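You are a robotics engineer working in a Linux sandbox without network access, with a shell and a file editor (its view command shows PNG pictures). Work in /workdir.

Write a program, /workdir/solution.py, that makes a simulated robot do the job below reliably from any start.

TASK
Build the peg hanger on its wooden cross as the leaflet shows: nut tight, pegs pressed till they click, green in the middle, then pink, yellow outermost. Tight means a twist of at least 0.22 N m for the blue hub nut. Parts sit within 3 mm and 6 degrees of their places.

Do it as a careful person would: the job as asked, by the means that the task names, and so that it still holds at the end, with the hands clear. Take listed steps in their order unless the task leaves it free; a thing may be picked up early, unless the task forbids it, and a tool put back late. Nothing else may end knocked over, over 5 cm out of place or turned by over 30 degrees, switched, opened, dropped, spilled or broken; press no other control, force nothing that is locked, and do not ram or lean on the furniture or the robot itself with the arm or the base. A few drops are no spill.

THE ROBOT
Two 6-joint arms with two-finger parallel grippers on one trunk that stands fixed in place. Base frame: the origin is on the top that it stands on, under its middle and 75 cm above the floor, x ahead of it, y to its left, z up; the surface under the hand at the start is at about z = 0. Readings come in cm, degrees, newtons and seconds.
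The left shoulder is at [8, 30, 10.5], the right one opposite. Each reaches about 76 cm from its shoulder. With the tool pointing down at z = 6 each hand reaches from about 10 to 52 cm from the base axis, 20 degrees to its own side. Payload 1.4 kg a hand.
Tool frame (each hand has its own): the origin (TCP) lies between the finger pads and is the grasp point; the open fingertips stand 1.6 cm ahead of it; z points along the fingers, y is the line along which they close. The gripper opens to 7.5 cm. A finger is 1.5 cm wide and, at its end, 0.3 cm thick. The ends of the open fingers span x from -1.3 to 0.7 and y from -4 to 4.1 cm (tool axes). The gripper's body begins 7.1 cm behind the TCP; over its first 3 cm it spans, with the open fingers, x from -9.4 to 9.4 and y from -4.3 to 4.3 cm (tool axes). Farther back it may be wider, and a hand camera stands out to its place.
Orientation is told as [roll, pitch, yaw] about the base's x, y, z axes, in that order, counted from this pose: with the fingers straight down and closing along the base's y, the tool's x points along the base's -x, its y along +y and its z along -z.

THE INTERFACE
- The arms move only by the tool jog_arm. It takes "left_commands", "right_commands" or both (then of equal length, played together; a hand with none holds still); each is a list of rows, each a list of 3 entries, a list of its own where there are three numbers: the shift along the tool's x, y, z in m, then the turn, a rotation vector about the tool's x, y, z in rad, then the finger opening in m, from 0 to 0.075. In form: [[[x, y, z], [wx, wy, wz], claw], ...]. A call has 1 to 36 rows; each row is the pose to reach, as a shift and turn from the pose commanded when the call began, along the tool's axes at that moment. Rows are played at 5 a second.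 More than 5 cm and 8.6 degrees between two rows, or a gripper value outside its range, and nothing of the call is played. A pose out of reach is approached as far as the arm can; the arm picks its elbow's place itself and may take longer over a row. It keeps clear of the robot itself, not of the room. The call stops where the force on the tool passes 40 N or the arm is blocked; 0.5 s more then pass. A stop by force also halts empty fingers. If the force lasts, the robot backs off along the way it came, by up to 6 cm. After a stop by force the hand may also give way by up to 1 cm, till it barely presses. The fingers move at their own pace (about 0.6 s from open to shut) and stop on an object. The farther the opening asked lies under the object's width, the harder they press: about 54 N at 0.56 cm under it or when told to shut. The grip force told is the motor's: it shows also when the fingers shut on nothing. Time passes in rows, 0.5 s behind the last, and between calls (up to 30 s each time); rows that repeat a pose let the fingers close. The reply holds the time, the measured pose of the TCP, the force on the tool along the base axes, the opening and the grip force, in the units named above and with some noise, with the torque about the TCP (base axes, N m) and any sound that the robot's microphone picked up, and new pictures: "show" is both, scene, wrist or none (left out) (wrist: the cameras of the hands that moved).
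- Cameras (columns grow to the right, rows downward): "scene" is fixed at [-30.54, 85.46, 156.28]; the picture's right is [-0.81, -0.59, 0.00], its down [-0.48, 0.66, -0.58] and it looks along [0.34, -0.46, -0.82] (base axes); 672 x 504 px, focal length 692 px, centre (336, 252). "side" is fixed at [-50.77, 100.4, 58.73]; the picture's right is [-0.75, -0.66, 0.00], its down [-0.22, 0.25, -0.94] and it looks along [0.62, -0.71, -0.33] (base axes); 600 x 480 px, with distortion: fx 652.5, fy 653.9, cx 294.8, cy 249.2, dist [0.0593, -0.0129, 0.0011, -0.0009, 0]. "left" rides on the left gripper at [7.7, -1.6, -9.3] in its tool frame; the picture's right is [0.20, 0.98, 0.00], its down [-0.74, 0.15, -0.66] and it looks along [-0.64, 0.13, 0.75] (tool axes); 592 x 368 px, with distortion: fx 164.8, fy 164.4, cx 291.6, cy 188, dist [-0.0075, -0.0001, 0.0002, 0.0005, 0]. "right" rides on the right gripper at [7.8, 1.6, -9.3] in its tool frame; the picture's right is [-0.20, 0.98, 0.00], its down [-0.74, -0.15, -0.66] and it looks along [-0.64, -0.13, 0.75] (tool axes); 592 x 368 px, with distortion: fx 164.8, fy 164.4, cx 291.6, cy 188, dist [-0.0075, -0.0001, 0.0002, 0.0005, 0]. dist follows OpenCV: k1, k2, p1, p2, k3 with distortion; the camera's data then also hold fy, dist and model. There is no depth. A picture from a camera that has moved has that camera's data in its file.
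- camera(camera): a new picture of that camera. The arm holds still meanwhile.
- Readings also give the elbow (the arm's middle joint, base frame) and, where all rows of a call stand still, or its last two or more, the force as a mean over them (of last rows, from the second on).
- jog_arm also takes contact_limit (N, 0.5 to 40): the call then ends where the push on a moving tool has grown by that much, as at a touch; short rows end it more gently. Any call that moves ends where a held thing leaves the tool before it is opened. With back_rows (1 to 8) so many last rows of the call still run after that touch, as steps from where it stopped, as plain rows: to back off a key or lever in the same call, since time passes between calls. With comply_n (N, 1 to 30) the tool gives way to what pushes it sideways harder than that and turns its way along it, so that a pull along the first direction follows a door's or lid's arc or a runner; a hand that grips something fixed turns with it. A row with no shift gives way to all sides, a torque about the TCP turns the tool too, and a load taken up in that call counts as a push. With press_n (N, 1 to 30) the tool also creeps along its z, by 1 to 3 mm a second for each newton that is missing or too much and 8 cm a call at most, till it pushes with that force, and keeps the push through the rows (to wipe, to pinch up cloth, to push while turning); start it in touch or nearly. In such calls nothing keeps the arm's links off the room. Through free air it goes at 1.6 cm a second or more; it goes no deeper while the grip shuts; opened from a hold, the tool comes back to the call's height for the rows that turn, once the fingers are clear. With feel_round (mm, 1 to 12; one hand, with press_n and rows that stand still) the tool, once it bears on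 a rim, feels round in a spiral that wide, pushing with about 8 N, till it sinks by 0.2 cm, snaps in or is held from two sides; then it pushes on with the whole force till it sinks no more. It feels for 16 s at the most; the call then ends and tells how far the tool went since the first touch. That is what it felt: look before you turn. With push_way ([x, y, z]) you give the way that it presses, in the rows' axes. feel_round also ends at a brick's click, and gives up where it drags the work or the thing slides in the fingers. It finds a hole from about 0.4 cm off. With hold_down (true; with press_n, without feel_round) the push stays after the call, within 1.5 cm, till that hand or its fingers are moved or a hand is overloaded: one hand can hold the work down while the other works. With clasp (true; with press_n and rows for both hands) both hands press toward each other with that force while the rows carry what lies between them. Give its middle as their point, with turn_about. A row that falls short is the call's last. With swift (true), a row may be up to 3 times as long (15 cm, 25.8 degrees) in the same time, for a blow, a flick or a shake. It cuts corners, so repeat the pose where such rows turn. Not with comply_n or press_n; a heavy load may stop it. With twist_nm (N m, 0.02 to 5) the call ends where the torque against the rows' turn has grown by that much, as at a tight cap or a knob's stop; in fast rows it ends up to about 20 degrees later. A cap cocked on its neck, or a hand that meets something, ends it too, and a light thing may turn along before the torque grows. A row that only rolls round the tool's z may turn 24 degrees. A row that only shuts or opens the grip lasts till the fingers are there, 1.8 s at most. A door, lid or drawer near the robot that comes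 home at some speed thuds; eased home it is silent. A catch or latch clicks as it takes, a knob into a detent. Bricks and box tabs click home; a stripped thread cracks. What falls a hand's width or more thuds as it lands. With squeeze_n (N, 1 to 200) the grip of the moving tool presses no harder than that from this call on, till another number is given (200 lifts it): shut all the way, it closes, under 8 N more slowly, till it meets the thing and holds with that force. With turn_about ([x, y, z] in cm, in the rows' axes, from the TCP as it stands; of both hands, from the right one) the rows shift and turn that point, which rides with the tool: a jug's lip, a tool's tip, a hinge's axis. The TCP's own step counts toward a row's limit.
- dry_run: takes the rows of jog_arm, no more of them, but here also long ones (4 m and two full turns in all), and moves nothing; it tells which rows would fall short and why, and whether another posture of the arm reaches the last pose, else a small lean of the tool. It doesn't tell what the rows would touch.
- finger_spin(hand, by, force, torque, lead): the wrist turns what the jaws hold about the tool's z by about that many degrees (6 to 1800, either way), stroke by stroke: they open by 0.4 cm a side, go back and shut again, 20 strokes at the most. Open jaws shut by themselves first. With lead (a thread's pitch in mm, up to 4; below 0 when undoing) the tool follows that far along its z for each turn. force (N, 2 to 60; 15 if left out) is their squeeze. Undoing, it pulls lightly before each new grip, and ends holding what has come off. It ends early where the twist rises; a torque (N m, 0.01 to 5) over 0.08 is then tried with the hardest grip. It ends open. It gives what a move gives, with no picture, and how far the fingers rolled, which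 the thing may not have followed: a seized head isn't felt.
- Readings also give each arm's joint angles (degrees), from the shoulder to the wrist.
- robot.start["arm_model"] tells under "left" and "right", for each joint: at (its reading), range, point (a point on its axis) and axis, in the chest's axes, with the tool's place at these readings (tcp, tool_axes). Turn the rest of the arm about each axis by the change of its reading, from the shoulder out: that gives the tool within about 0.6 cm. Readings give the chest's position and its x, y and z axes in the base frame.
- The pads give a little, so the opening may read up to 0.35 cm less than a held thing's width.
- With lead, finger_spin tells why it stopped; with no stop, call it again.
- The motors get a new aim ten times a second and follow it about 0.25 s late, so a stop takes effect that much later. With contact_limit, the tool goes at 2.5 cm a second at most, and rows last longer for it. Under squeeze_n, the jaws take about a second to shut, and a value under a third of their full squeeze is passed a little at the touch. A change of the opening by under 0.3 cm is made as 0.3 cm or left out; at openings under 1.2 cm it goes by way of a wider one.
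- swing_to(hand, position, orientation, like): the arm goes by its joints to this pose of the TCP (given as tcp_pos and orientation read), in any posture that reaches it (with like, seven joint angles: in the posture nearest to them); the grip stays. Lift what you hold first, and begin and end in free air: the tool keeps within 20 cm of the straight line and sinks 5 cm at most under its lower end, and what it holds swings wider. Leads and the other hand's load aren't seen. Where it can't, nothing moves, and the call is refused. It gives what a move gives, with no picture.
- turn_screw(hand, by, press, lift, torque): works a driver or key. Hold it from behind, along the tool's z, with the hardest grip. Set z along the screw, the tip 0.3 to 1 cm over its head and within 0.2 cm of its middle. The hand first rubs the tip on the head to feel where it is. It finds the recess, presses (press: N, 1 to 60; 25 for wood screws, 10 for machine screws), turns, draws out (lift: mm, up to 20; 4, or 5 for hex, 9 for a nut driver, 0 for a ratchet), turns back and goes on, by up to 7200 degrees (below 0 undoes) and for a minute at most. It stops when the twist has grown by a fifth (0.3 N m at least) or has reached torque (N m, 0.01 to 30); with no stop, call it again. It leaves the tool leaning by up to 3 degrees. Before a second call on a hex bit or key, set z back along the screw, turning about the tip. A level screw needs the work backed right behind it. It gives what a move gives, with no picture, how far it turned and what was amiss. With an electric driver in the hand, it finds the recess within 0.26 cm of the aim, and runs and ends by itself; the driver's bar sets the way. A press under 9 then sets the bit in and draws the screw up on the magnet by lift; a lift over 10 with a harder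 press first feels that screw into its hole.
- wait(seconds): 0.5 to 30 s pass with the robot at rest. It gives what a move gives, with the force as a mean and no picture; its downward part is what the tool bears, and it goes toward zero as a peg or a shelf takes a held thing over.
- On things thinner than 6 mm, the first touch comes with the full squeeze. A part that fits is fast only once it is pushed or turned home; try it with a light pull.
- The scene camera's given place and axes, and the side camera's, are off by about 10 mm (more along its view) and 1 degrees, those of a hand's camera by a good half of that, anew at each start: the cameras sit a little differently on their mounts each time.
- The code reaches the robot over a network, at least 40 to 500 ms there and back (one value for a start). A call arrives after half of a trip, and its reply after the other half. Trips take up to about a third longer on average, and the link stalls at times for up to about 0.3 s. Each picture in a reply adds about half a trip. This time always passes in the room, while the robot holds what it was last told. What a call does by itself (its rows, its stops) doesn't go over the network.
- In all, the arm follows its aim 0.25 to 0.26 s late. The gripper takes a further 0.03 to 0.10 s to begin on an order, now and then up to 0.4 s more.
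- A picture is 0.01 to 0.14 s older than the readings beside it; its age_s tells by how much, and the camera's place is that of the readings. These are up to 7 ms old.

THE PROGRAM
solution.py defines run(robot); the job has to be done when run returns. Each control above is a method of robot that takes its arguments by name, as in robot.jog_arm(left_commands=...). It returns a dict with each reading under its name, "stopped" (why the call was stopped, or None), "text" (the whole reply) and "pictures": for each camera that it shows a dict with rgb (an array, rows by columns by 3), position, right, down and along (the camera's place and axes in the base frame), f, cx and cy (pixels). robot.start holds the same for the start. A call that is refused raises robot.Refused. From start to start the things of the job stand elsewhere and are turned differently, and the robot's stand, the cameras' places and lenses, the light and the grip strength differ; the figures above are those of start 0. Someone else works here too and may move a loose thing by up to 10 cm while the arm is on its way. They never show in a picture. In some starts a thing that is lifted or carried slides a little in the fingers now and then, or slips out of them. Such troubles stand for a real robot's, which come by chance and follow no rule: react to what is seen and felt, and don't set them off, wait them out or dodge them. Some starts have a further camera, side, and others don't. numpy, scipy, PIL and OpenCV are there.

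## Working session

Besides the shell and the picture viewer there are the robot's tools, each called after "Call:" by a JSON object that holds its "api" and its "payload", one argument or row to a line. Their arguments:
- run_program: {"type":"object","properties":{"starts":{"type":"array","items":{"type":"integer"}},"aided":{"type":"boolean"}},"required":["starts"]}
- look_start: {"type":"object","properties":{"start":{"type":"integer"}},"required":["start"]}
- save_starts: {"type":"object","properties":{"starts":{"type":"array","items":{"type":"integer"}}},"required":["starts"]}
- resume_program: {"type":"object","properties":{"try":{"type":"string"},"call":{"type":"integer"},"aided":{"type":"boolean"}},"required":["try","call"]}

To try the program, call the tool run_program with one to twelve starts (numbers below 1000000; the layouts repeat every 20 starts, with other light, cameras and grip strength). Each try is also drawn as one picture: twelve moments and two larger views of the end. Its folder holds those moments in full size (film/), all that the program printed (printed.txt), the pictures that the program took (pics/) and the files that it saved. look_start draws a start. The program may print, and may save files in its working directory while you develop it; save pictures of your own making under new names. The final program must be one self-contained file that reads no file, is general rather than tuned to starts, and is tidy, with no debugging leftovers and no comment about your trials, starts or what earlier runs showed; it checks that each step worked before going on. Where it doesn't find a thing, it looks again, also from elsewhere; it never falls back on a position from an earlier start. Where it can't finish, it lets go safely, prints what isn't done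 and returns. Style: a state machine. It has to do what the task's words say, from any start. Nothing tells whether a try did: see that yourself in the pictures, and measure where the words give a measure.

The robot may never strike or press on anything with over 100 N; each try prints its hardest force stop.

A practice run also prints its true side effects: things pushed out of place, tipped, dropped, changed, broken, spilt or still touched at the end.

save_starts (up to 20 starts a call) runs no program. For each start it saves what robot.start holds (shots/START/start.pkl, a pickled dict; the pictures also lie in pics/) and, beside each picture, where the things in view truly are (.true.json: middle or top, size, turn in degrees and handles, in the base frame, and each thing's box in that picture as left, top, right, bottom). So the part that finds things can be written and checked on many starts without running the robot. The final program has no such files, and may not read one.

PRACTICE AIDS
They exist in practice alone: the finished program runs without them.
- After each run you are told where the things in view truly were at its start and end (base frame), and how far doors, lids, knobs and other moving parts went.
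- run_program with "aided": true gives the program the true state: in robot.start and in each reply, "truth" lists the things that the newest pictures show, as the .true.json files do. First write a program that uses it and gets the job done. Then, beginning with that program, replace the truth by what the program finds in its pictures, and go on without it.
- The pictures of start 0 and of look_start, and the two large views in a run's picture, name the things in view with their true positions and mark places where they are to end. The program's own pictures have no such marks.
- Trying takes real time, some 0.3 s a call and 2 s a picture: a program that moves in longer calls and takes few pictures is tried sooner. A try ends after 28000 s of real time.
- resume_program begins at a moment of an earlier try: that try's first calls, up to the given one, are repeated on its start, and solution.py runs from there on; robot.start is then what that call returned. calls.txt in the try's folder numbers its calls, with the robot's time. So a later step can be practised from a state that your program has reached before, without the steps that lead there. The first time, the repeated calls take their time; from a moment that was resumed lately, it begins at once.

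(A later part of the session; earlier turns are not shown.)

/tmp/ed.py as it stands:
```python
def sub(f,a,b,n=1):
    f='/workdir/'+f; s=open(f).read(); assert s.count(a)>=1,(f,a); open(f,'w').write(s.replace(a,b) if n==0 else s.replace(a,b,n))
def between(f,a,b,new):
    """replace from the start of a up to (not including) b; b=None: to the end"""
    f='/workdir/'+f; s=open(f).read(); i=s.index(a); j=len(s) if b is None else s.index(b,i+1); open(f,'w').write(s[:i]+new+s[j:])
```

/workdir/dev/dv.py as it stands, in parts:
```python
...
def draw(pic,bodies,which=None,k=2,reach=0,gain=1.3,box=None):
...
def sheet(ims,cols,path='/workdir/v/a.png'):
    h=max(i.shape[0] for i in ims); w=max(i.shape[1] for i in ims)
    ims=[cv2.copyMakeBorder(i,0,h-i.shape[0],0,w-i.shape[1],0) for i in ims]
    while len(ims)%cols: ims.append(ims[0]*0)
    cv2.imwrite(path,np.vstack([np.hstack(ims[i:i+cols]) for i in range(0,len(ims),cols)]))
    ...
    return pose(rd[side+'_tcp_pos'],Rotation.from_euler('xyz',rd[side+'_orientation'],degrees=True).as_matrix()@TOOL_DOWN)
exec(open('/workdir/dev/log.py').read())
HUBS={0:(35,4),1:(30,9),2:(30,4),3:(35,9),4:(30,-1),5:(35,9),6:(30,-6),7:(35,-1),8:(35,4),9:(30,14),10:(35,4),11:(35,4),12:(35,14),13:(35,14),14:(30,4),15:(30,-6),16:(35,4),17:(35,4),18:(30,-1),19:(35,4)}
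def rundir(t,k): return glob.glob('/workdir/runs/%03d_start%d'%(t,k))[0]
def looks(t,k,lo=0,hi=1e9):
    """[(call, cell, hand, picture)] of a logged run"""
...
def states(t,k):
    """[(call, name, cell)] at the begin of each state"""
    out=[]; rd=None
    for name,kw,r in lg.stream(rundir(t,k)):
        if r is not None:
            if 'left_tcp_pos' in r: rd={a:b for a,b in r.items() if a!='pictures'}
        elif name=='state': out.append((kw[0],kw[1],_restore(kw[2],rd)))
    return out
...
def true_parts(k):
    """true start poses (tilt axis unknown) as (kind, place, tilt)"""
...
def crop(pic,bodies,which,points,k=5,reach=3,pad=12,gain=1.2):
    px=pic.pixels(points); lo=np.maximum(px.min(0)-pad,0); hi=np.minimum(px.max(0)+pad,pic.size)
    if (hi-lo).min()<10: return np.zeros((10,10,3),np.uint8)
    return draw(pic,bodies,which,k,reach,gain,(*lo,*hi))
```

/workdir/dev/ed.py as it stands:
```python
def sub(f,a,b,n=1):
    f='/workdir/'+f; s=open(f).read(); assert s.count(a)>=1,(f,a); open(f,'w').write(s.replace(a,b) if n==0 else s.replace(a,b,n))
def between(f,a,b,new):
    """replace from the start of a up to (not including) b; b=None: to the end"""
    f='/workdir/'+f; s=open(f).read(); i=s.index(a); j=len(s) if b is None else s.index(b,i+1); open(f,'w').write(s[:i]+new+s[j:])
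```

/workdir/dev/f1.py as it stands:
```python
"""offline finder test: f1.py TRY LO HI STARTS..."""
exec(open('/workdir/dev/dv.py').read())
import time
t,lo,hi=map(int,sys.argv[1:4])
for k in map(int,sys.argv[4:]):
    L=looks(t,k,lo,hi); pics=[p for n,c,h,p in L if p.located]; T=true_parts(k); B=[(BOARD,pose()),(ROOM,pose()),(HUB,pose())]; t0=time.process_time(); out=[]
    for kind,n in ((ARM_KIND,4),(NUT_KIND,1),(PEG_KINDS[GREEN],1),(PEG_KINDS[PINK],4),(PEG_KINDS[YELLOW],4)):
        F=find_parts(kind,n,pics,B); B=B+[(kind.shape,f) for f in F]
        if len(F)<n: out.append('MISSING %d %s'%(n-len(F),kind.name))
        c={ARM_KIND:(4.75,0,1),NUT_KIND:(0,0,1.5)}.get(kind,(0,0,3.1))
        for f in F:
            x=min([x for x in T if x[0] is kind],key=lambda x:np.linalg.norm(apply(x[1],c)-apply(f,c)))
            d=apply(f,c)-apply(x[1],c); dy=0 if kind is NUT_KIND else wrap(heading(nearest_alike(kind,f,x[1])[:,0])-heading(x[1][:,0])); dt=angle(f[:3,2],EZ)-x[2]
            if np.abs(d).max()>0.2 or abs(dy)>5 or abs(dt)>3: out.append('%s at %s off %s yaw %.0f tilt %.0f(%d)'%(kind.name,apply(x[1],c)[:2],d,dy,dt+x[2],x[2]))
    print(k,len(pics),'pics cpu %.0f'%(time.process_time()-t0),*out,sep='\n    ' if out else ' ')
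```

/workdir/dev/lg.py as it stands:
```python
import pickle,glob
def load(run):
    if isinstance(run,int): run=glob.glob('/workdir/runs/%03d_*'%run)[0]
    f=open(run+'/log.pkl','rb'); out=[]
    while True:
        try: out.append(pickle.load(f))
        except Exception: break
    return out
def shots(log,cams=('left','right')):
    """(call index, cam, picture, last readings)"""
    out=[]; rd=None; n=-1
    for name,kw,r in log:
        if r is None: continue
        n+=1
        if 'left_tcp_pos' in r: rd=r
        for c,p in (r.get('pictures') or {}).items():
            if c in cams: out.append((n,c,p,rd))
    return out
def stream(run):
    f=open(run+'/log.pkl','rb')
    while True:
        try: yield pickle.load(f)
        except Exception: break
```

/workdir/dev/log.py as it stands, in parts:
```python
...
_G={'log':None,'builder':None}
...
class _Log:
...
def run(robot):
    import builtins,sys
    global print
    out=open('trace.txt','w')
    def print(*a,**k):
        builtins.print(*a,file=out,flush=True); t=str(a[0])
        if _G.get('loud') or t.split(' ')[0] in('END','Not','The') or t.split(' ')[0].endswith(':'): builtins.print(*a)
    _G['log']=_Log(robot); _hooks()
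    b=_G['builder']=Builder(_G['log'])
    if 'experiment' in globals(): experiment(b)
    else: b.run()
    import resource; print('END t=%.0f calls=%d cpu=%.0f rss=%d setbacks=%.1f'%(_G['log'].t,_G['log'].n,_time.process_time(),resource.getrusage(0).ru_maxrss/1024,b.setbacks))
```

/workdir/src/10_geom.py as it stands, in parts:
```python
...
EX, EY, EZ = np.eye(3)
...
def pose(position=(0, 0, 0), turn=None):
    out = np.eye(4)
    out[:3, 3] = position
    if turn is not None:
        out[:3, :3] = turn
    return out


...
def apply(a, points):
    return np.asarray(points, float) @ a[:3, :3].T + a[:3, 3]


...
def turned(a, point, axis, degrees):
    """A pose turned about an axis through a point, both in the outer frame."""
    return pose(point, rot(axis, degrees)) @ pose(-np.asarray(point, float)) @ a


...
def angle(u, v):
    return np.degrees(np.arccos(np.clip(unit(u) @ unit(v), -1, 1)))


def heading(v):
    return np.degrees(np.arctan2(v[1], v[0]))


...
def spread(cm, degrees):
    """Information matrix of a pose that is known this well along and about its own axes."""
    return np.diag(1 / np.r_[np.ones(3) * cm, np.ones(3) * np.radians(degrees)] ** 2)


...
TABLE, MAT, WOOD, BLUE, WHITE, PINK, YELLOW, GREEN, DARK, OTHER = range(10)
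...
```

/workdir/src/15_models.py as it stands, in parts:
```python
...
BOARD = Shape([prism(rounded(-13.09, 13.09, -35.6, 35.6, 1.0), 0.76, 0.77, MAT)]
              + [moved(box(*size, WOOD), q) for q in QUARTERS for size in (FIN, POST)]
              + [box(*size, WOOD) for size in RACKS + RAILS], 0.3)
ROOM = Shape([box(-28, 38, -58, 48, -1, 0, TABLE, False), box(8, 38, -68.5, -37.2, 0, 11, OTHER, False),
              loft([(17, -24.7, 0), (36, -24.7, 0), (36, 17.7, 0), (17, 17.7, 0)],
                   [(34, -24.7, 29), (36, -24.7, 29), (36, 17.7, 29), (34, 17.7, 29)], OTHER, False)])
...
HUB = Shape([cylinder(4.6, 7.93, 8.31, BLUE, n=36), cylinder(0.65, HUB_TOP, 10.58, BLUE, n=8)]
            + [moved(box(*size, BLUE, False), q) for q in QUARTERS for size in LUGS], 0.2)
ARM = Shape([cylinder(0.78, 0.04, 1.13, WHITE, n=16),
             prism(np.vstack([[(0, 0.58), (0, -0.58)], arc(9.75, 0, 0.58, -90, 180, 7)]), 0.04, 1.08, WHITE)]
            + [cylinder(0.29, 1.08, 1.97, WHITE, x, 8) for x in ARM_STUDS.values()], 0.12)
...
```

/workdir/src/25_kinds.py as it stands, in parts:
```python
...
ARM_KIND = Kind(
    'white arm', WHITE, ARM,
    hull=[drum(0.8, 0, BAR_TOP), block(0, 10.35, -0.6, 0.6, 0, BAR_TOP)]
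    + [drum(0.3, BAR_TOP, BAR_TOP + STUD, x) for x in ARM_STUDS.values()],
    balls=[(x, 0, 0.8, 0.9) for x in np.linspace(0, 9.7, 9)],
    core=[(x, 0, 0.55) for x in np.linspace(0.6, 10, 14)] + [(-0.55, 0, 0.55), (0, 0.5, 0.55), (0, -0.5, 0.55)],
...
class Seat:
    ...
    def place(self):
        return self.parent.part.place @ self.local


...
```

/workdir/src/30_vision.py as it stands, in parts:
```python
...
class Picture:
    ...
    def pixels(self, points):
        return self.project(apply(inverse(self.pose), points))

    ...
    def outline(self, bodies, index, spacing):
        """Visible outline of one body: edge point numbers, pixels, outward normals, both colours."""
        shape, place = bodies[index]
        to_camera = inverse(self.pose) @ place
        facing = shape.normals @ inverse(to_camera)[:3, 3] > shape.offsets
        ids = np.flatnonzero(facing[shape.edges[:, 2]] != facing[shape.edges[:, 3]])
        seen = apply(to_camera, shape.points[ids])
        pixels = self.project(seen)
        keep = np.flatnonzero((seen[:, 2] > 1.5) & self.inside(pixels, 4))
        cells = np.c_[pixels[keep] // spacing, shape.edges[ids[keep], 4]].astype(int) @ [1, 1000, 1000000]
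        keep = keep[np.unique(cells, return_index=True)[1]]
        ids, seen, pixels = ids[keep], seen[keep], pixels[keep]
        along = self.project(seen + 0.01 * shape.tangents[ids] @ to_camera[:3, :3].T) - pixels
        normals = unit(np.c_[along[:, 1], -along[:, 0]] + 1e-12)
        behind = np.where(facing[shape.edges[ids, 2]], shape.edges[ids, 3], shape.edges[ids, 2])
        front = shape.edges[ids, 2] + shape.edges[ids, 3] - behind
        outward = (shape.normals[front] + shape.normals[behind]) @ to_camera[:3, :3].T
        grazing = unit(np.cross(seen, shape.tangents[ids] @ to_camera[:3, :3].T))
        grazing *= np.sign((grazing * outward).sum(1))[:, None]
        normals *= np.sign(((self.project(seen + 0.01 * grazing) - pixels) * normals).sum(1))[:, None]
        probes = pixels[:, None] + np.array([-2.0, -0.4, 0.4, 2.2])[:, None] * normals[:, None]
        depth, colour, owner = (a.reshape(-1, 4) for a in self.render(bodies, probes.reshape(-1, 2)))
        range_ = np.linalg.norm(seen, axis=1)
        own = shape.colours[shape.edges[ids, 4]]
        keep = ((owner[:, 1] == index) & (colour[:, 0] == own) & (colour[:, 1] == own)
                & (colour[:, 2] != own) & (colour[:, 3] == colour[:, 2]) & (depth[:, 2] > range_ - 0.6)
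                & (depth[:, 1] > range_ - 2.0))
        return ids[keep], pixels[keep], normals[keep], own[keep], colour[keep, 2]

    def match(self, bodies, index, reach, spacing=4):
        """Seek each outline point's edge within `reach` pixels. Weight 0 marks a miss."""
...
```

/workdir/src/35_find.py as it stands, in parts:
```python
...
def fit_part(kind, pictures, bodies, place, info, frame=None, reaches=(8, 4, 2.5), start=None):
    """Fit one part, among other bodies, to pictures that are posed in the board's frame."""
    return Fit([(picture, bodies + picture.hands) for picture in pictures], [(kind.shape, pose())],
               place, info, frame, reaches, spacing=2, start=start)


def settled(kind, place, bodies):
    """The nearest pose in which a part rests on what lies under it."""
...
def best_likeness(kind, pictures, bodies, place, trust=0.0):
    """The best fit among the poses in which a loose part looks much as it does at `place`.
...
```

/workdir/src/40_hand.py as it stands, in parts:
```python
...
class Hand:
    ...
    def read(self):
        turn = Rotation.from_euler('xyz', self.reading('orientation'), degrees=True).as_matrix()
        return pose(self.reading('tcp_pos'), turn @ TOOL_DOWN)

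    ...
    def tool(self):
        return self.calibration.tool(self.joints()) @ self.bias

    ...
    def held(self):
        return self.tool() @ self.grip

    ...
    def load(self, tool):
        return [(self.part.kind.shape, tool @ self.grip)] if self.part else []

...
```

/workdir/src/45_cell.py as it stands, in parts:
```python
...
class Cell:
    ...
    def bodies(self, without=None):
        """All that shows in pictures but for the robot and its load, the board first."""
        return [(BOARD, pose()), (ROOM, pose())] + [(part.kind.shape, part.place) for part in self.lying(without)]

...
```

```bash
cd /workdir; python - <<'E'
exec(open('/workdir/dev/ed.py').read())
sub('dev/log.py',"""if _G.get('loud') or t.split(' ')[0] in('END','Not','The') or t.split(' ')[0].endswith(':'): builtins.print(*a)""",
"""if t.split(' ')[0].endswith(':'): _G.setdefault('troubles',[]).append(t)
        if _G.get('loud') or t.split(' ')[0] in('END','Not','The'): builtins.print(t[:150],*a[1:])""")
sub('dev/log.py',"""resource.getrusage(0).ru_maxrss/1024,b.setbacks))""","""resource.getrusage(0).ru_maxrss/1024,b.setbacks),{t:_G['troubles'].count(t) for t in _G.get('troubles',[])})""")
E
for k in 0 12 13; do head -45 runs/010_start$k/trace.txt | grep -v "peg" | cut -c1-180 | head -26; done
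cat > /tmp/a.py <<'E'
exec(open('/workdir/dev/dv.py').read())
ims=[]
for k in (0,12,4,7):
    S=states(10,k); n0=[n for n,name,c in S if name=='carry'][0]
    for n,c,h,p in looks(10,k,n0,n0+3)[:2]:
        w=[x for x in c.hands if x.part][0]; B=w.load(w.tool())+c.bodies()+p.hands
        ids,px,nn,wt=p.match(B,0,3,2); print(k,n,h.side,len(ids),(wt>.1).sum())
        px=p.pixels(apply(w.held(),(5,0,0))); ims.append(draw(p,B,[0],3,3,1.1,(max(px[0]-65,0),max(px[1]-70,0),px[0]+65,px[1]+70)))
sheet(ims,4)
E
OMP_NUM_THREADS=1 python /tmp/a.py
```

```text
LOCATE n=0 t=0 cpu=1 
SURVEY n=3 t=14 cpu=10 
      hub [0.01 0.   5.9 ] y0.0 t0.0 | off [0.01 0.   0.  ] y-90.0 t0 
      white arm [-6.77 20.8   1.86] y97.2 t0.9 | off [ 0.03 -0.    0.06] y97.0 t0 
      white arm [-11.45  32.98   1.88] y17.1 t1.4 | off [ 0.05 -0.02  0.08] y17.0 t0 
      white arm [ 3.14 26.96  2.74] y0.1 t0.0 | off [-0.06 -0.04  0.04] y0.0 t0 
      white arm [ 9.46 18.39  2.45] y170.5 t8.1 | off [ 0.06 -0.01  0.05] y170.0 t8 
      blue nut [ 4.23 41.84  1.51] y-86.2 t0.1 | off [0.03 0.04 0.01] y-36.0 t0 
CHOOSE n=11 t=42 cpu=49 
FETCH n=11 t=42 cpu=52 left white arm cost 1.3 seat grasp [3.11 0.   1.71] lean 12/12 open 3.4 end [2.41 0.   8.3 ]
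    shut 16 1.11 54.2
CARRY n=18 t=85 cpu=53 
    sight 19 [-0.09 -0.04  4.56] [-0.7 -1.4 -0.6] [ 7.02 -0.08 13.98] y-0.5 t1.6 | off [-0.08  0.02  0.08] y-1.0 t1 F [-1.8, 1.9, -0.7]
ALIGN n=19 t=88 cpu=55 left white arm cost 0.8 seat grasp [ 3.09 -0.01  1.57] lean 11/11 open 3.3 end [ 2.38 -0.01  8.3 ]
ALIGN: the white arm is not seen in the fingers
RECOVER n=22 t=93 cpu=56 
CARRY n=23 t=97 cpu=57 
CARRY: the white arm is not seen in the fingers
RECOVER n=24 t=98 cpu=58 
CARRY n=25 t=101 cpu=58 
    sight 26 [0.04 0.01 4.78] [-0.7 -1.2 -0.2] [ 7.14  0.   14.19] y-0.2 t1.4 | off [-0.06  0.    0.09] y0.0 t1 F [0.8, 0.9, 0.0]
ALIGN n=26 t=103 cpu=60 left white arm cost 0.8 seat grasp [ 3.09 -0.01  1.57] lean 10/11 open 3.3 end [ 2.38 -0.    8.3 ]
ALIGN: the white arm is not seen in the fingers
RECOVER n=29 t=109 cpu=62 
CARRY n=30 t=112 cpu=62 
CARRY: the white arm is not seen in the fingers
LOCATE n=0 t=0 cpu=1 
SURVEY n=3 t=13 cpu=10 
      hub [-0.   -0.    5.91] y-0.0 t0.0 | off [-0.   -0.    0.01] y-90.0 t0 
      white arm [ 8.23 34.98  1.85] y-49.2 t0.7 | off [ 0.03 -0.02  0.05] y-49.0 t0 
      white arm [ 3.14 17.99  2.76] y-0.1 t0.7 | off [-0.06 -0.01  0.06] y0.0 t0 
      white arm [-3.42 39.03  1.1 ] y152.7 t1.0 | off [-0.02  0.03  0.1 ] y153.0 t0 
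      white arm [ 3.15 22.49  2.76] y0.1 t0.3 | off [-0.05 -0.01  0.06] y0.0 t0 
      blue nut [-8.65 24.5   2.29] y-102.4 t0.7 | off [ 0.05 -0.   -0.01] y-90.0 t0 
CHOOSE n=11 t=42 cpu=49 
FETCH n=11 t=42 cpu=51 left white arm cost 1.1 seat grasp [3.19 0.   1.73] lean 8/8 open 3.4 end [ 2.4  -0.    8.31]
    shut 19 1.1 53.6
CARRY n=21 t=89 cpu=53 
CARRY: the white arm is not seen in the fingers
RECOVER n=22 t=91 cpu=54 
CARRY n=23 t=94 cpu=55 
CARRY: the white arm is not seen in the fingers
RECOVER n=24 t=96 cpu=56 
CARRY n=25 t=99 cpu=57 
CARRY: the white arm is not seen in the fingers
RECOVER n=26 t=100 cpu=58 
CARRY n=27 t=104 cpu=59 
CARRY: the white arm is not seen in the fingers
RECOVER n=28 t=105 cpu=60 
CARRY n=29 t=108 cpu=61 
CARRY: the white arm is not seen in the fingers
RECOVER n=30 t=110 cpu=62 
LOCATE n=0 t=0 cpu=1 
SURVEY n=3 t=16 cpu=9 
      hub [-0.03 -0.01  5.91] y0.0 t0.0 | off [-0.03 -0.01  0.01] y-90.0 t0 
      white arm [-3.78 20.45  1.84] y-121.4 t0.4 | off [0.02 0.05 0.04] y-121.0 t0 
      white arm [-6.19 34.94  1.88] y83.5 t0.8 | off [0.01 0.04 0.08] y83.0 t0 
      white arm [ 7.26 40.21  1.49] y-54.4 t4.6 | off [-0.04  0.01  0.09] y-54.0 t5 
      white arm [ 0.16 38.9   2.04] y-101.3 t11.3 | off [-0.04  0.    0.24] y-101.0 t17 
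      blue nut [-15.07  26.95   2.  ] y176.5 t9.9 | off [ 0.03 -0.05 -0.  ] y-170.0 t10 
CHOOSE n=11 t=49 cpu=51 
FETCH n=11 t=49 cpu=52 left white arm cost 0.7 seat grasp [3.35 0.   1.75] lean 1/0 open 3.4 end [ 2.37 -0.01  8.31]
    shut 18 1.09 58.5
CARRY n=20 t=100 cpu=54 
CARRY: the white arm is not seen in the fingers
RECOVER n=21 t=104 cpu=55 
CARRY n=22 t=108 cpu=56 
SET_DOWN n=22 t=108 cpu=56 left white arm cost 3.7 DETOUR grasp [3.4  0.   1.89] lean 2/0 open 3.3 end [-10.    -4.67   0.76]
CHOOSE n=29 t=132 cpu=58 
FETCH n=29 t=132 cpu=59 left white arm cost 0.7 seat grasp [3.35 0.   1.75] lean 1/0 open 3.4 end [ 2.37 -0.01  8.31]
    shut 36 1.1 59.2
CARRY n=38 t=154 cpu=62 
CARRY: the white arm is not seen in the fingers
RECOVER n=39 t=160 cpu=64 
CARRY n=40 t=164 cpu=65 
SET_DOWN n=40 t=164 cpu=65 left white arm cost 3.7 DETOUR grasp [3.35 0.   2.03] lean 4/0 open 3.3 end [-10.    -4.67   0.76]
    grip changed [ 0.09 -0.   -0.27] [0.1 1.6 0.3]
CHOOSE n=47 t=185 cpu=68 
0 19 left 72 54
0 19 right 112 58
12 22 left 78 70
12 22 right 135 51
4 19 left 83 72
4 19 right 102 29
7 27 left 64 51
7 27 right 139 37
```

View /workdir/v/a.png

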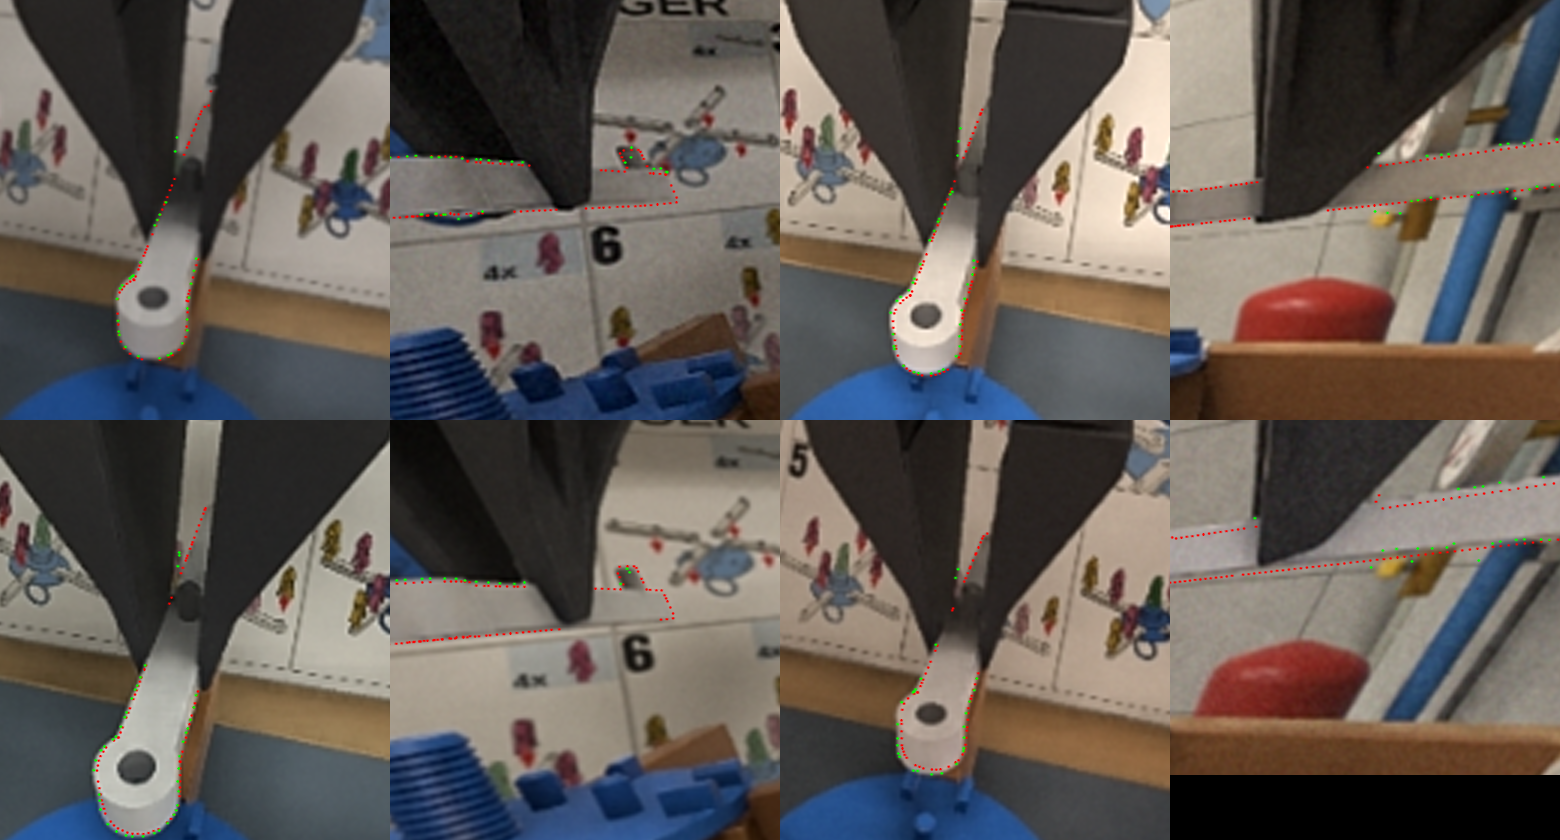

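```bash
cd /workdir; sed -n 12,22p runs/010_start0/calls.txt | cut -c1-150; f() { grep -v "peg \[\|^RECOVER\|not seen in" $1 | awk '!(/^CARRY n/ && p ~ /^CARRY n/){print} {p=$0}' | cut -c1-175; }; f runs/010_start6/trace.txt | sed -n 9,75p
```

```text
12 74.9 s jog_arm
13 77.3 s jog_arm
14 79.2 s jog_arm
15 80.9 s jog_arm
16 82.4 s jog_arm
17 83.7 s jog_arm
18 84.9 s jog_arm
19 87.7 s jog_arm
20 90.9 s jog_arm
21 92.0 s jog_arm
22 93.2 s jog_arm
      blue nut [-12.12  25.53   2.32] y154.6 t0.6 | off [-0.02  0.03  0.02] y111.0 t0 
CHOOSE n=11 t=42 cpu=48 
FETCH n=11 t=42 cpu=50 right white arm cost 1.4 seat grasp [3.11 0.   1.71] lean 12/12 open 3.4 end [ 2.38 -0.    8.31]
    measure 13 blue nut sup 0.00/0 [-12.12  25.53   2.32] y154.6 t0.6 | off [-0.02  0.03  0.02] y111.0 t0
    shut 17 1.11 52.9
CARRY n=19 t=86 cpu=51 
    sight 20 [-0.34  0.16  3.54] [-0.6  0.8 -0.7] [ 6.8   0.11 12.78] y-0.7 t1.1 | off [-0.1   0.01  0.08] y0.0 t1 F [0.1, 1.2, 0.9]
ALIGN n=20 t=89 cpu=53 right white arm cost 0.7 seat grasp [3.14 0.01 1.62] lean 14/13 open 3.3 end [2.38 0.   8.31]
    sight 23 [0.04 0.04 1.54] [-0.2  0.1  0.5] [ 7.18  0.1  10.83] y0.5 t0.2 | off [-0.02  0.    0.13] y0.0 t1 F [0.6, 0.1, -0.9]
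PRESS n=23 t=94 cpu=53 
    push 25 F [-1.1, -1.0, 7.5]
    push 26 F [1.9, 1.7, 1.8]
    sight 27 [-0.03 -0.01  0.12] [ 0.  -0.   0.3] [7.11 0.03 9.43] y0.3 t0.0 | off [-0.09  0.03  0.13] y0.0 t1 F [1.2, 0.7, 2.3]
CHOOSE n=31 t=106 cpu=56 
FETCH n=31 t=106 cpu=62 left white arm cost 38.8 DETOUR grasp [ 2.3  -1.45  0.55] lean 30/21 open 3.3 end [ 5.39 12.49  1.92]
CHOOSE n=33 t=119 cpu=63 
FETCH n=33 t=119 cpu=65 left white arm cost 4.3 DETOUR grasp [3.4  0.   2.05] lean 4/4 open 3.4 end [-4.83 15.75  0.76]
    measure 35 white arm sup 0.40/121 [ 3.19 22.48  1.84] y0.5 t178.6 | off [-0.01 -0.02 -0.86] y0.0 t0
FETCH: a white arm nearby has moved
SURVEY n=35 t=126 cpu=66 
    measure 43 white arm sup 0.44/121 [ 7.2  -0.1   9.31] y-1.6 t0.1 | off [-0.    0.    0.01] y-1.0 t0
      hub [-0.01 -0.    5.92] y-0.0 t0.0 | off [-0.01 -0.    0.02] y-90.0 t0 
      white arm [-5.31 21.56  1.9 ] y-85.2 t3.5 | off [-0.01 -0.04  0.1 ] y-85.0 t0 
      white arm [ 2.14 29.93  2.44] y-61.9 t10.4 | off [-0.06  0.03  0.14] y-62.0 t11 
      blue nut [-12.12  25.47   2.3 ] y155.4 t1.1 | off [-0.02 -0.03 -0.  ] y111.0 t0 
      white arm [ 3.13 22.49  2.83] y0.2 t4.1 | off [-0.07 -0.01  0.13] y0.0 t0 
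      white arm [ 7.21 -0.13  9.35] y-1.6 t0.2 | off [ 0.01 -0.03  0.05] y-1.0 t0 
CHOOSE n=59 t=289 cpu=161 
FETCH n=59 t=289 cpu=164 left white arm cost 1.9 seat grasp [3.03 0.   1.69] lean 14/16 open 3.4 end [ 2.39 -0.    8.32]
    shut 65 1.08 53.2
CARRY n=67 t=332 cpu=167 
SET_DOWN n=69 t=339 cpu=169 left white arm cost 8.6 DETOUR grasp [3.08 0.   1.77] lean 14/16 open 3.3 end [-10.    13.33   0.76]
SET_DOWN: the right hand finds no clear way
CARRY n=71 t=352 cpu=177 
SET_DOWN n=71 t=352 cpu=177 left white arm cost 7.8 DETOUR grasp [3.08 0.   1.77] lean 14/16 open 3.3 end [-10.    13.33   0.76]
CHOOSE n=79 t=381 cpu=183 
FETCH n=79 t=381 cpu=185 left white arm cost 1.9 seat grasp [3.03 0.   1.69] lean 16/16 open 3.4 end [ 2.39 -0.    8.32]
    measure 81 white arm sup 0.00/0 [-10.08   8.5    1.91] y-90.5 t1.7 | off [0.02 0.   0.11] y-90.0 t0
    measure 81 blue nut sup 0.00/0 [-12.12  25.47   2.3 ] y155.4 t1.1 | off [-0.02 -0.03 -0.  ] y111.0 t0
    shut 84 1.11 53.0
CARRY n=86 t=398 cpu=187 
FINISH n=139 t=534 cpu=246 
SET_DOWN n=140 t=537 cpu=246 left white arm cost 1.9 seat grasp [3.03 0.   1.69] lean 16/16 open 3.4 end [ 2.39 -0.    8.32]
SET_DOWN n=142 t=542 cpu=248 left white arm cost 1.9 seat grasp [3.03 0.   1.69] lean 16/16 open 3.4 end [ 2.39 -0.    8.32]
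SET_DOWN n=144 t=548 cpu=251 left white arm cost 1.9 seat grasp [3.03 0.   1.69] lean 16/16 open 3.4 end [ 2.39 -0.    8.32]
Not done: a white arm is not on; a white arm is not on; a white arm is not on; a white arm is not on; a blue nut is not on; a green peg is not on; a pink peg is not on; a pink
      hub [-0.01 -0.    5.92] y-0.0 t0.0 | off [-0.01 -0.    0.02] y-90.0 t0 
      white arm [-5.29 21.58  1.8 ] y-85.2 t0.9 | off [ 0.01 -0.02  0.  ] y-85.0 t0 
      white arm [-10.08   8.5    1.91] y-90.5 t1.7 | off [0.02 0.   0.11] y-90.0 t0 
      blue nut [-12.12  25.47   2.3 ] y155.4 t1.1 | off [-0.02 -0.03 -0.  ] y111.0 t0 
      white arm [ 3.09 22.5   2.76] y-0.0 t0.5 | off [8.39 0.9  0.96] y-85.0 t0 
      white arm [ 7.21 -0.13  9.35] y-1.6 t0.2 | off [ 0.01 -0.03  0.05] y-1.0 t0 
END t=549 calls=145 cpu=253 rss=271 setbacks=30.8
```

```bash
cd /workdir; grep -h -A9 "^PRESS n" runs/010_start13/trace.txt | cut -c1-170 | head -40; grep -h "look \|  ! " runs/010_start*/trace.txt | cut -c1-150 | awk 'NR%6==0' | head -20; grep -c "located False" runs/010_start*/trace.txt
```

```text
PRESS n=165 t=545 cpu=146 
    push 167 F [-1.1, 0.4, 5.8]
    push 168 F [0.9, -0.1, 1.7]
    sight 169 [ 0.12 -0.03 -0.  ] [ 0.4  0.1 -0.3] [ 7.28 -0.05  9.32] y-0.3 t0.4 | off [0.08 0.05 0.02] y-1.0 t0 F [0.1, -0.7, 1.6]
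CHOOSE n=173 t=562 cpu=148 
FETCH n=173 t=562 cpu=149 left white arm cost 0.5 seat grasp [ 3.45 -0.    1.75] lean 1/0 open 3.4 end [0.01 2.41 8.33]
    shut 180 1.1 59.3
CARRY n=182 t=584 cpu=151 
    grip changed [ 0.08 -0.01 -0.19] [ 0.7  3.5 -0.3]
    sight 183 [0.4  0.06 3.99] [ 0.4 -3.4  0.6] [-0.11  7.48 13.6 ] y90.6 t3.5 | off [-0.01  0.08  0.2 ] y91.0 t2 F [-1.6, -0.2, -1.2]
--
PRESS n=186 t=597 cpu=155 
    push 188 F [-0.5, -2.3, 7.2]
    push 189 F [0.0, -1.0, 2.3]
    sight 190 [0.07 0.02 0.04] [ 0.8 -0.4 -0.5] [0.01 7.2  9.37] y89.5 t0.9 | off [0.01 0.   0.07] y90.0 t1 F [0.1, -0.4, 2.1]
CHOOSE n=194 t=613 cpu=157 
FETCH n=194 t=613 cpu=158 left white arm cost 0.8 seat grasp [3.35 0.   1.75] lean 5/0 open 3.4 end [-0.02 -2.4   8.3 ]
    shut 199 1.1 58.8
CARRY n=201 t=637 cpu=162 
CARRY: the white arm is not seen in the fingers
RECOVER n=202 t=641 cpu=164 
    look 226 right located False [0. 0. 0.] [0. 0. 0.]
    look 258 right located False [0. 0. 0.] [0. 0. 0.]
    look 290 right located False [0. 0. 0.] [0. 0. 0.]
    look 324 right located False [0. 0. 0.] [0. 0. 0.]
    look 356 right located False [0. 0. 0.] [0. 0. 0.]
    look 388 right located False [0. 0. 0.] [0. 0. 0.]
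    look 421 right located False [0. 0. 0.] [0. 0. 0.]
    look 453 right located False [0. 0. 0.] [0. 0. 0.]
runs/010_start0/trace.txt:0
runs/010_start12/trace.txt:0
runs/010_start13/trace.txt:48
runs/010_start4/trace.txt:2
runs/010_start6/trace.txt:1
runs/010_start7/trace.txt:0
```

```bash
cd /workdir; grep -n "yellow" runs/010_start6/trace.txt | cut -c1-150 | head -12; cat > /tmp/a.py <<'E'
exec(open('/workdir/dev/dv.py').read())
n=-1; last=None
for name,kw,r in lg.stream(rundir(10,6)):
    if r is None: continue
    n+=1
    if r.get('truth'):
        Y=sorted((tuple(x['centre']),x['tilt']) for x in r['truth'] if 'yellow' in x['name'] and 'size' in x and x['centre'][1]>-28 and 24<x['centre'][0]<33)
        if Y and Y!=last: print(n,r['time'],Y,r['right_tcp_pos'],r['left_tcp_pos']); last=Y
        if n<50 and n>28: print('   ',n,r['time'],r['right_tcp_pos'],r['right_orientation'])
E
OMP_NUM_THREADS=1 python /tmp/a.py
```

```text
15:      yellow peg [ -0.52 -19.     4.53] y91.9 t0.3 | off [-0.02  0.    0.03] y-90.0 t0 
16:      yellow peg [ -7.52 -25.01   4.51] y90.0 t0.1 | off [-0.02 -0.01  0.01] y-90.0 t0 
17:      yellow peg [  6.5  -19.04   4.52] y-91.4 t0.1 | off [ 0.   -0.04  0.02] y-90.0 t0 
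18:      yellow peg [ -0.53 -31.03   4.53] y89.5 t0.2 | off [-0.03 -0.03  0.03] y-90.0 t0 
49:      yellow peg [ -0.51 -19.02   4.55] y89.5 t0.4 | off [-0.01 -0.02  0.05] y-90.0 t0 
50:      yellow peg [ -7.51 -25.03   4.5 ] y89.5 t0.5 | off [-0.01 -0.03 -0.  ] y-90.0 t0 
51:      yellow peg [  6.46 -19.01   4.49] y-89.3 t0.4 | off [-0.04 -0.01 -0.01] y-90.0 t0 
52:      yellow peg [ -0.52 -31.     4.58] y90.4 t0.4 | off [-0.02 -0.    0.08] y-90.0 t0 
162:Not done: a white arm is not on; a white arm is not on; a white arm is not on; a white arm is not on; a blue nut is not on; a green peg is not on;
172:      yellow peg [ -0.51 -19.02   4.55] y89.5 t0.4 | off [ 1.09 -3.92  2.65] y115.0 t105 
173:      yellow peg [ -7.51 -25.03   4.5 ] y89.5 t0.5 | off [-0.01 -0.03 -0.  ] y-90.0 t0 
174:      yellow peg [  6.46 -19.01   4.49] y-89.3 t0.4 | off [-0.04 -0.01 -0.01] y-90.0 t0 
0 0.0 [((29.5, -25.0, 4.5), 0)] [39.7, -29.63, 12.2] [39.71, 29.65, 11.71]
    29 103.5 [35.69, -5.68, 9.91] [2.2, -15.1, -5.2]
    30 104.8 [35.65, -5.6, 11.38] [2.2, -15.1, -5.2]
    31 106.0 [35.76, -5.79, 13.56] [1.9, -15.3, -4.8]
    32 116.5 [44.62, -10.23, 12.82] [0.7, -31.5, 41.5]
    33 118.8 [44.62, -10.24, 12.82] [0.7, -31.5, 41.5]
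    34 123.4 [37.6, -0.74, 9.25] [0.9, -31.2, 56.7]
    35 125.7 [37.53, -0.66, 9.24] [0.9, -31.2, 56.9]
    36 130.0 [31.94, -31.98, 14.6] [-1.0, 0.4, 70.1]
    37 133.2 [26.16, -26.1, 14.85] [-0.9, -0.8, 11.3]
    38 137.0 [37.95, -26.13, 14.79] [0.8, -1.5, -68.3]
    39 140.7 [14.24, -26.1, 15.15] [18.5, -23.8, -8.4]
    40 144.8 [14.24, -26.1, 15.14] [18.5, -23.8, -8.5]
    41 148.1 [14.23, -26.1, 15.13] [18.6, -23.8, -8.5]
    42 151.9 [14.23, -26.11, 15.13] [18.6, -23.8, -8.5]
    43 155.4 [14.23, -26.1, 15.12] [18.6, -23.8, -8.5]
    44 179.4 [19.75, -50.4, 15.09] [-1.6, 0.5, 17.3]
    45 183.1 [31.9, -13.9, 18.67] [9.3, -12.5, -5.3]
    46 185.6 [31.9, -13.9, 18.67] [9.3, -12.5, -5.3]
    47 191.2 [31.91, -13.88, 18.68] [9.3, -12.5, -5.3]
    48 196.1 [31.91, -13.87, 18.68] [9.3, -12.5, -5.3]
    49 222.8 [38.27, -38.14, 14.63] [1.2, -1.3, -89.9]
61 321.6 [((28.7, -21.1, 2.0), 101)] [26.5, -21.64, 5.22] [26.33, 1.36, 19.34]
66 331.4 [((28.4, -21.1, 1.9), 105)] [26.49, -21.63, 5.2] [31.2, 25.56, 4.46]
```

```bash
cd /workdir; python - <<'E'
exec(open('/workdir/dev/ed.py').read())
sub('src/30_vision.py',"""                & (depth[:, 1] > range_ - 2.0))""","""                & (depth[:, 1] > range_ - 2.0) & ((own != WHITE) | (colour[:, 2] != OTHER)))""")
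E
cat > /tmp/a.py <<'E'
exec(open('/workdir/dev/dv.py').read())
k=6; L=looks(10,k,4,11); pics=[p for n,c,h,p in L if p.located]; T=true_parts(k); B=[(BOARD,pose()),(ROOM,pose()),(HUB,pose())]
A=[t for t in T if t[0] is ARM_KIND]
for i,t in enumerate(A):
  for known in (0,1):
    bodies=B+[(ARM,x[1]) for x in A if x is not t and known]
    out=[]
    for roll in (0,90,-90,180):
        s=turned(t[1],apply(t[1],(0,0,.55)),t[1][:3,0],roll)
        f=fit_part(ARM_KIND,pics,bodies,s,spread(.5,6),pose(apply(s,ARM_KIND.middle)),(5,2.5)); s=settled(ARM_KIND,f.place,bodies)
        g=fit_part(ARM_KIND,pics,bodies,s,spread((0.5, 0.5, 0.05), (1, 1, 6)),pose(apply(s,ARM_KIND.middle)),(4,2))
        out.append('%.0f/%d t%.0f -> %.0f/%d t%.0f'%(f.score,f.count,angle(f.place[:3,2],EZ),g.score,g.count,angle(g.place[:3,2],EZ)))
    print(apply(t[1],(4.75,0,1)),known,' | '.join(out))
E
export OMP_NUM_THREADS=1; python /tmp/a.py & python dev/f1.py 10 4 11 0 4 6 7 | tr -s '\n ' ' ' | sed 's/ [0-9]* 8 pics/\n&/g'; wait
```

```text
[ 3.2 18.   2.7] 0 105/335 t4 -> 92/334 t1 | 62/353 t89 -> 58/350 t90 | 57/357 t91 -> 52/352 t90 | 98/325 t176 -> 101/325 t175
[ 3.2 18.   2.7] 1 105/335 t4 -> 92/334 t1 | 62/353 t89 -> 58/350 t90 | 57/357 t91 -> 52/352 t90 | 98/325 t176 -> 101/325 t175
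[ 3.2 22.5  2.7] 0 82/351 t2 -> 81/346 t0 | 36/347 t87 -> 32/345 t90 | 45/359 t93 -> 34/362 t90 | 69/339 t178 -> 71/331 t174
[ 3.2 22.5  2.7] 1 84/338 t2 -> 83/335 t0 | 38/342 t88 -> 35/341 t90 | 45/354 t94 -> 35/356 t90 | 72/333 t178 -> 73/327 t174
[-5.3 21.6  1.8] 0 121/305 t0 -> 125/301 t0 | 95/336 t95 -> 71/329 t92 | 88/332 t85 -> 71/343 t88 | 116/298 t180 -> 60/329 t105
[-5.3 21.6  1.8] 1 121/305 t0 -> 125/301 t0 | 95/336 t95 -> 71/329 t92 | 88/332 t85 -> 71/343 t88 | 116/298 t180 -> 60/329 t105
[ 2.2 29.9  2.3] 0 116/256 t8 -> 117/257 t14 | 60/262 t91 -> 19/255 t53 | 61/266 t91 -> 27/264 t127 | 103/246 t173 -> 18/261 t104
[ 2.2 29.9  2.3] 1 118/249 t8 -> 118/250 t14 | 63/255 t91 -> 19/250 t53 | 63/259 t91 -> 28/259 t127 | 105/239 t173 -> 19/252 t104
0 8 pics cpu 22 4 6 pics cpu 16 white arm at [ 3.2 18. ] off [-0.06 -0.02 0.05] yaw -0 tilt 6(0) 6 7 pics cpu 23 white arm at [ 3.2 22.5] off [-0.05 -0.04 -0.82] yaw -0 tilt 175(0) white arm at [ 2.2 29.9] off [ 0.19 0.23 -0.57] yaw 0 tilt 119(11) green peg at [ 6.5 -25. ] off [ 0.01 -0.03 0.02] yaw -5 tilt 0(0)
 7 8 pics cpu 36 white arm at [-0.6 26.9] off [-0.14 0.35 -0.34] yaw -180 tilt 98(12) MISSING 1 green peg pink peg at [ -0.5 -25. ] off [-0. -0.06 0.03] yaw 6 tilt 1(0) yellow peg at [ -0.5 -19. ] off [-0.02 -0.02 0.02] yaw -6 tilt 0(0) 
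```

```bash
cd /workdir; cat > /tmp/a.py <<'E'
exec(open('/workdir/dev/dv.py').read())
ims=[]
for k,near in ((6,(3.2,22.5)),(7,(-0.6,26.9))):
    L=looks(10,k,4,12); T=true_parts(k)
    i=min(range(len(T)),key=lambda i:np.linalg.norm(apply(T[i][1],(4.75,0,0))[:2]-near))
    B0=[(BOARD,pose()),(ROOM,pose()),(HUB,pose())]
    place=best_likeness(ARM_KIND,[p for n,c,h,p in L],B0,T[i][1]).place; print(apply(place,(4.75,0,1)),angle(place[:3,2],EZ),heading(place[:,0]))
    for n,c,h,p in L:
        B=[(ARM,place)]+B0+p.hands
        ids,px,nn,w=p.match(B,0,3,2)
        if len(ids)<10: continue
        print(k,n,h.side,len(ids),(w>.1).sum(),p.balance)
        im=crop(p,B,[0],apply(place,ARM.corners),5,3,8)
        if im.shape[0]>im.shape[1]: im=np.ascontiguousarray(np.rot90(im))
        ims.append(im[:260,:520])
sheet(ims,3)
E
OMP_NUM_THREADS=1 python /tmp/a.py
```

```text
[ 3.15 22.52  2.73] 0.3518740437424908 -0.30348410894492933
6 5 right 94 73 [-0.03  0.02  0.24]
6 7 right 68 2 [-0.09  0.16  0.17]
6 8 left 59 59 [-0.05  0.05  0.15]
6 9 left 105 105 [-0.05  0.05  0.19]
6 10 left 22 21 [-0.06  0.06  0.2 ]
6 11 left 58 58 [-0.05  0.06  0.2 ]
[-0.59 26.93  2.74] 15.642222578029651 -138.69433096865492
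7 5 right 63 54 [0.   0.02 0.23]
7 6 right 79 60 [0.   0.03 0.13]
7 8 left 83 83 [ 0.04 -0.    0.05]
7 9 left 88 88 [ 0.04  0.   -0.02]
7 10 left 100 100 [0.04 0.01 0.03]
7 11 left 41 41 [0.04 0.   0.05]
```

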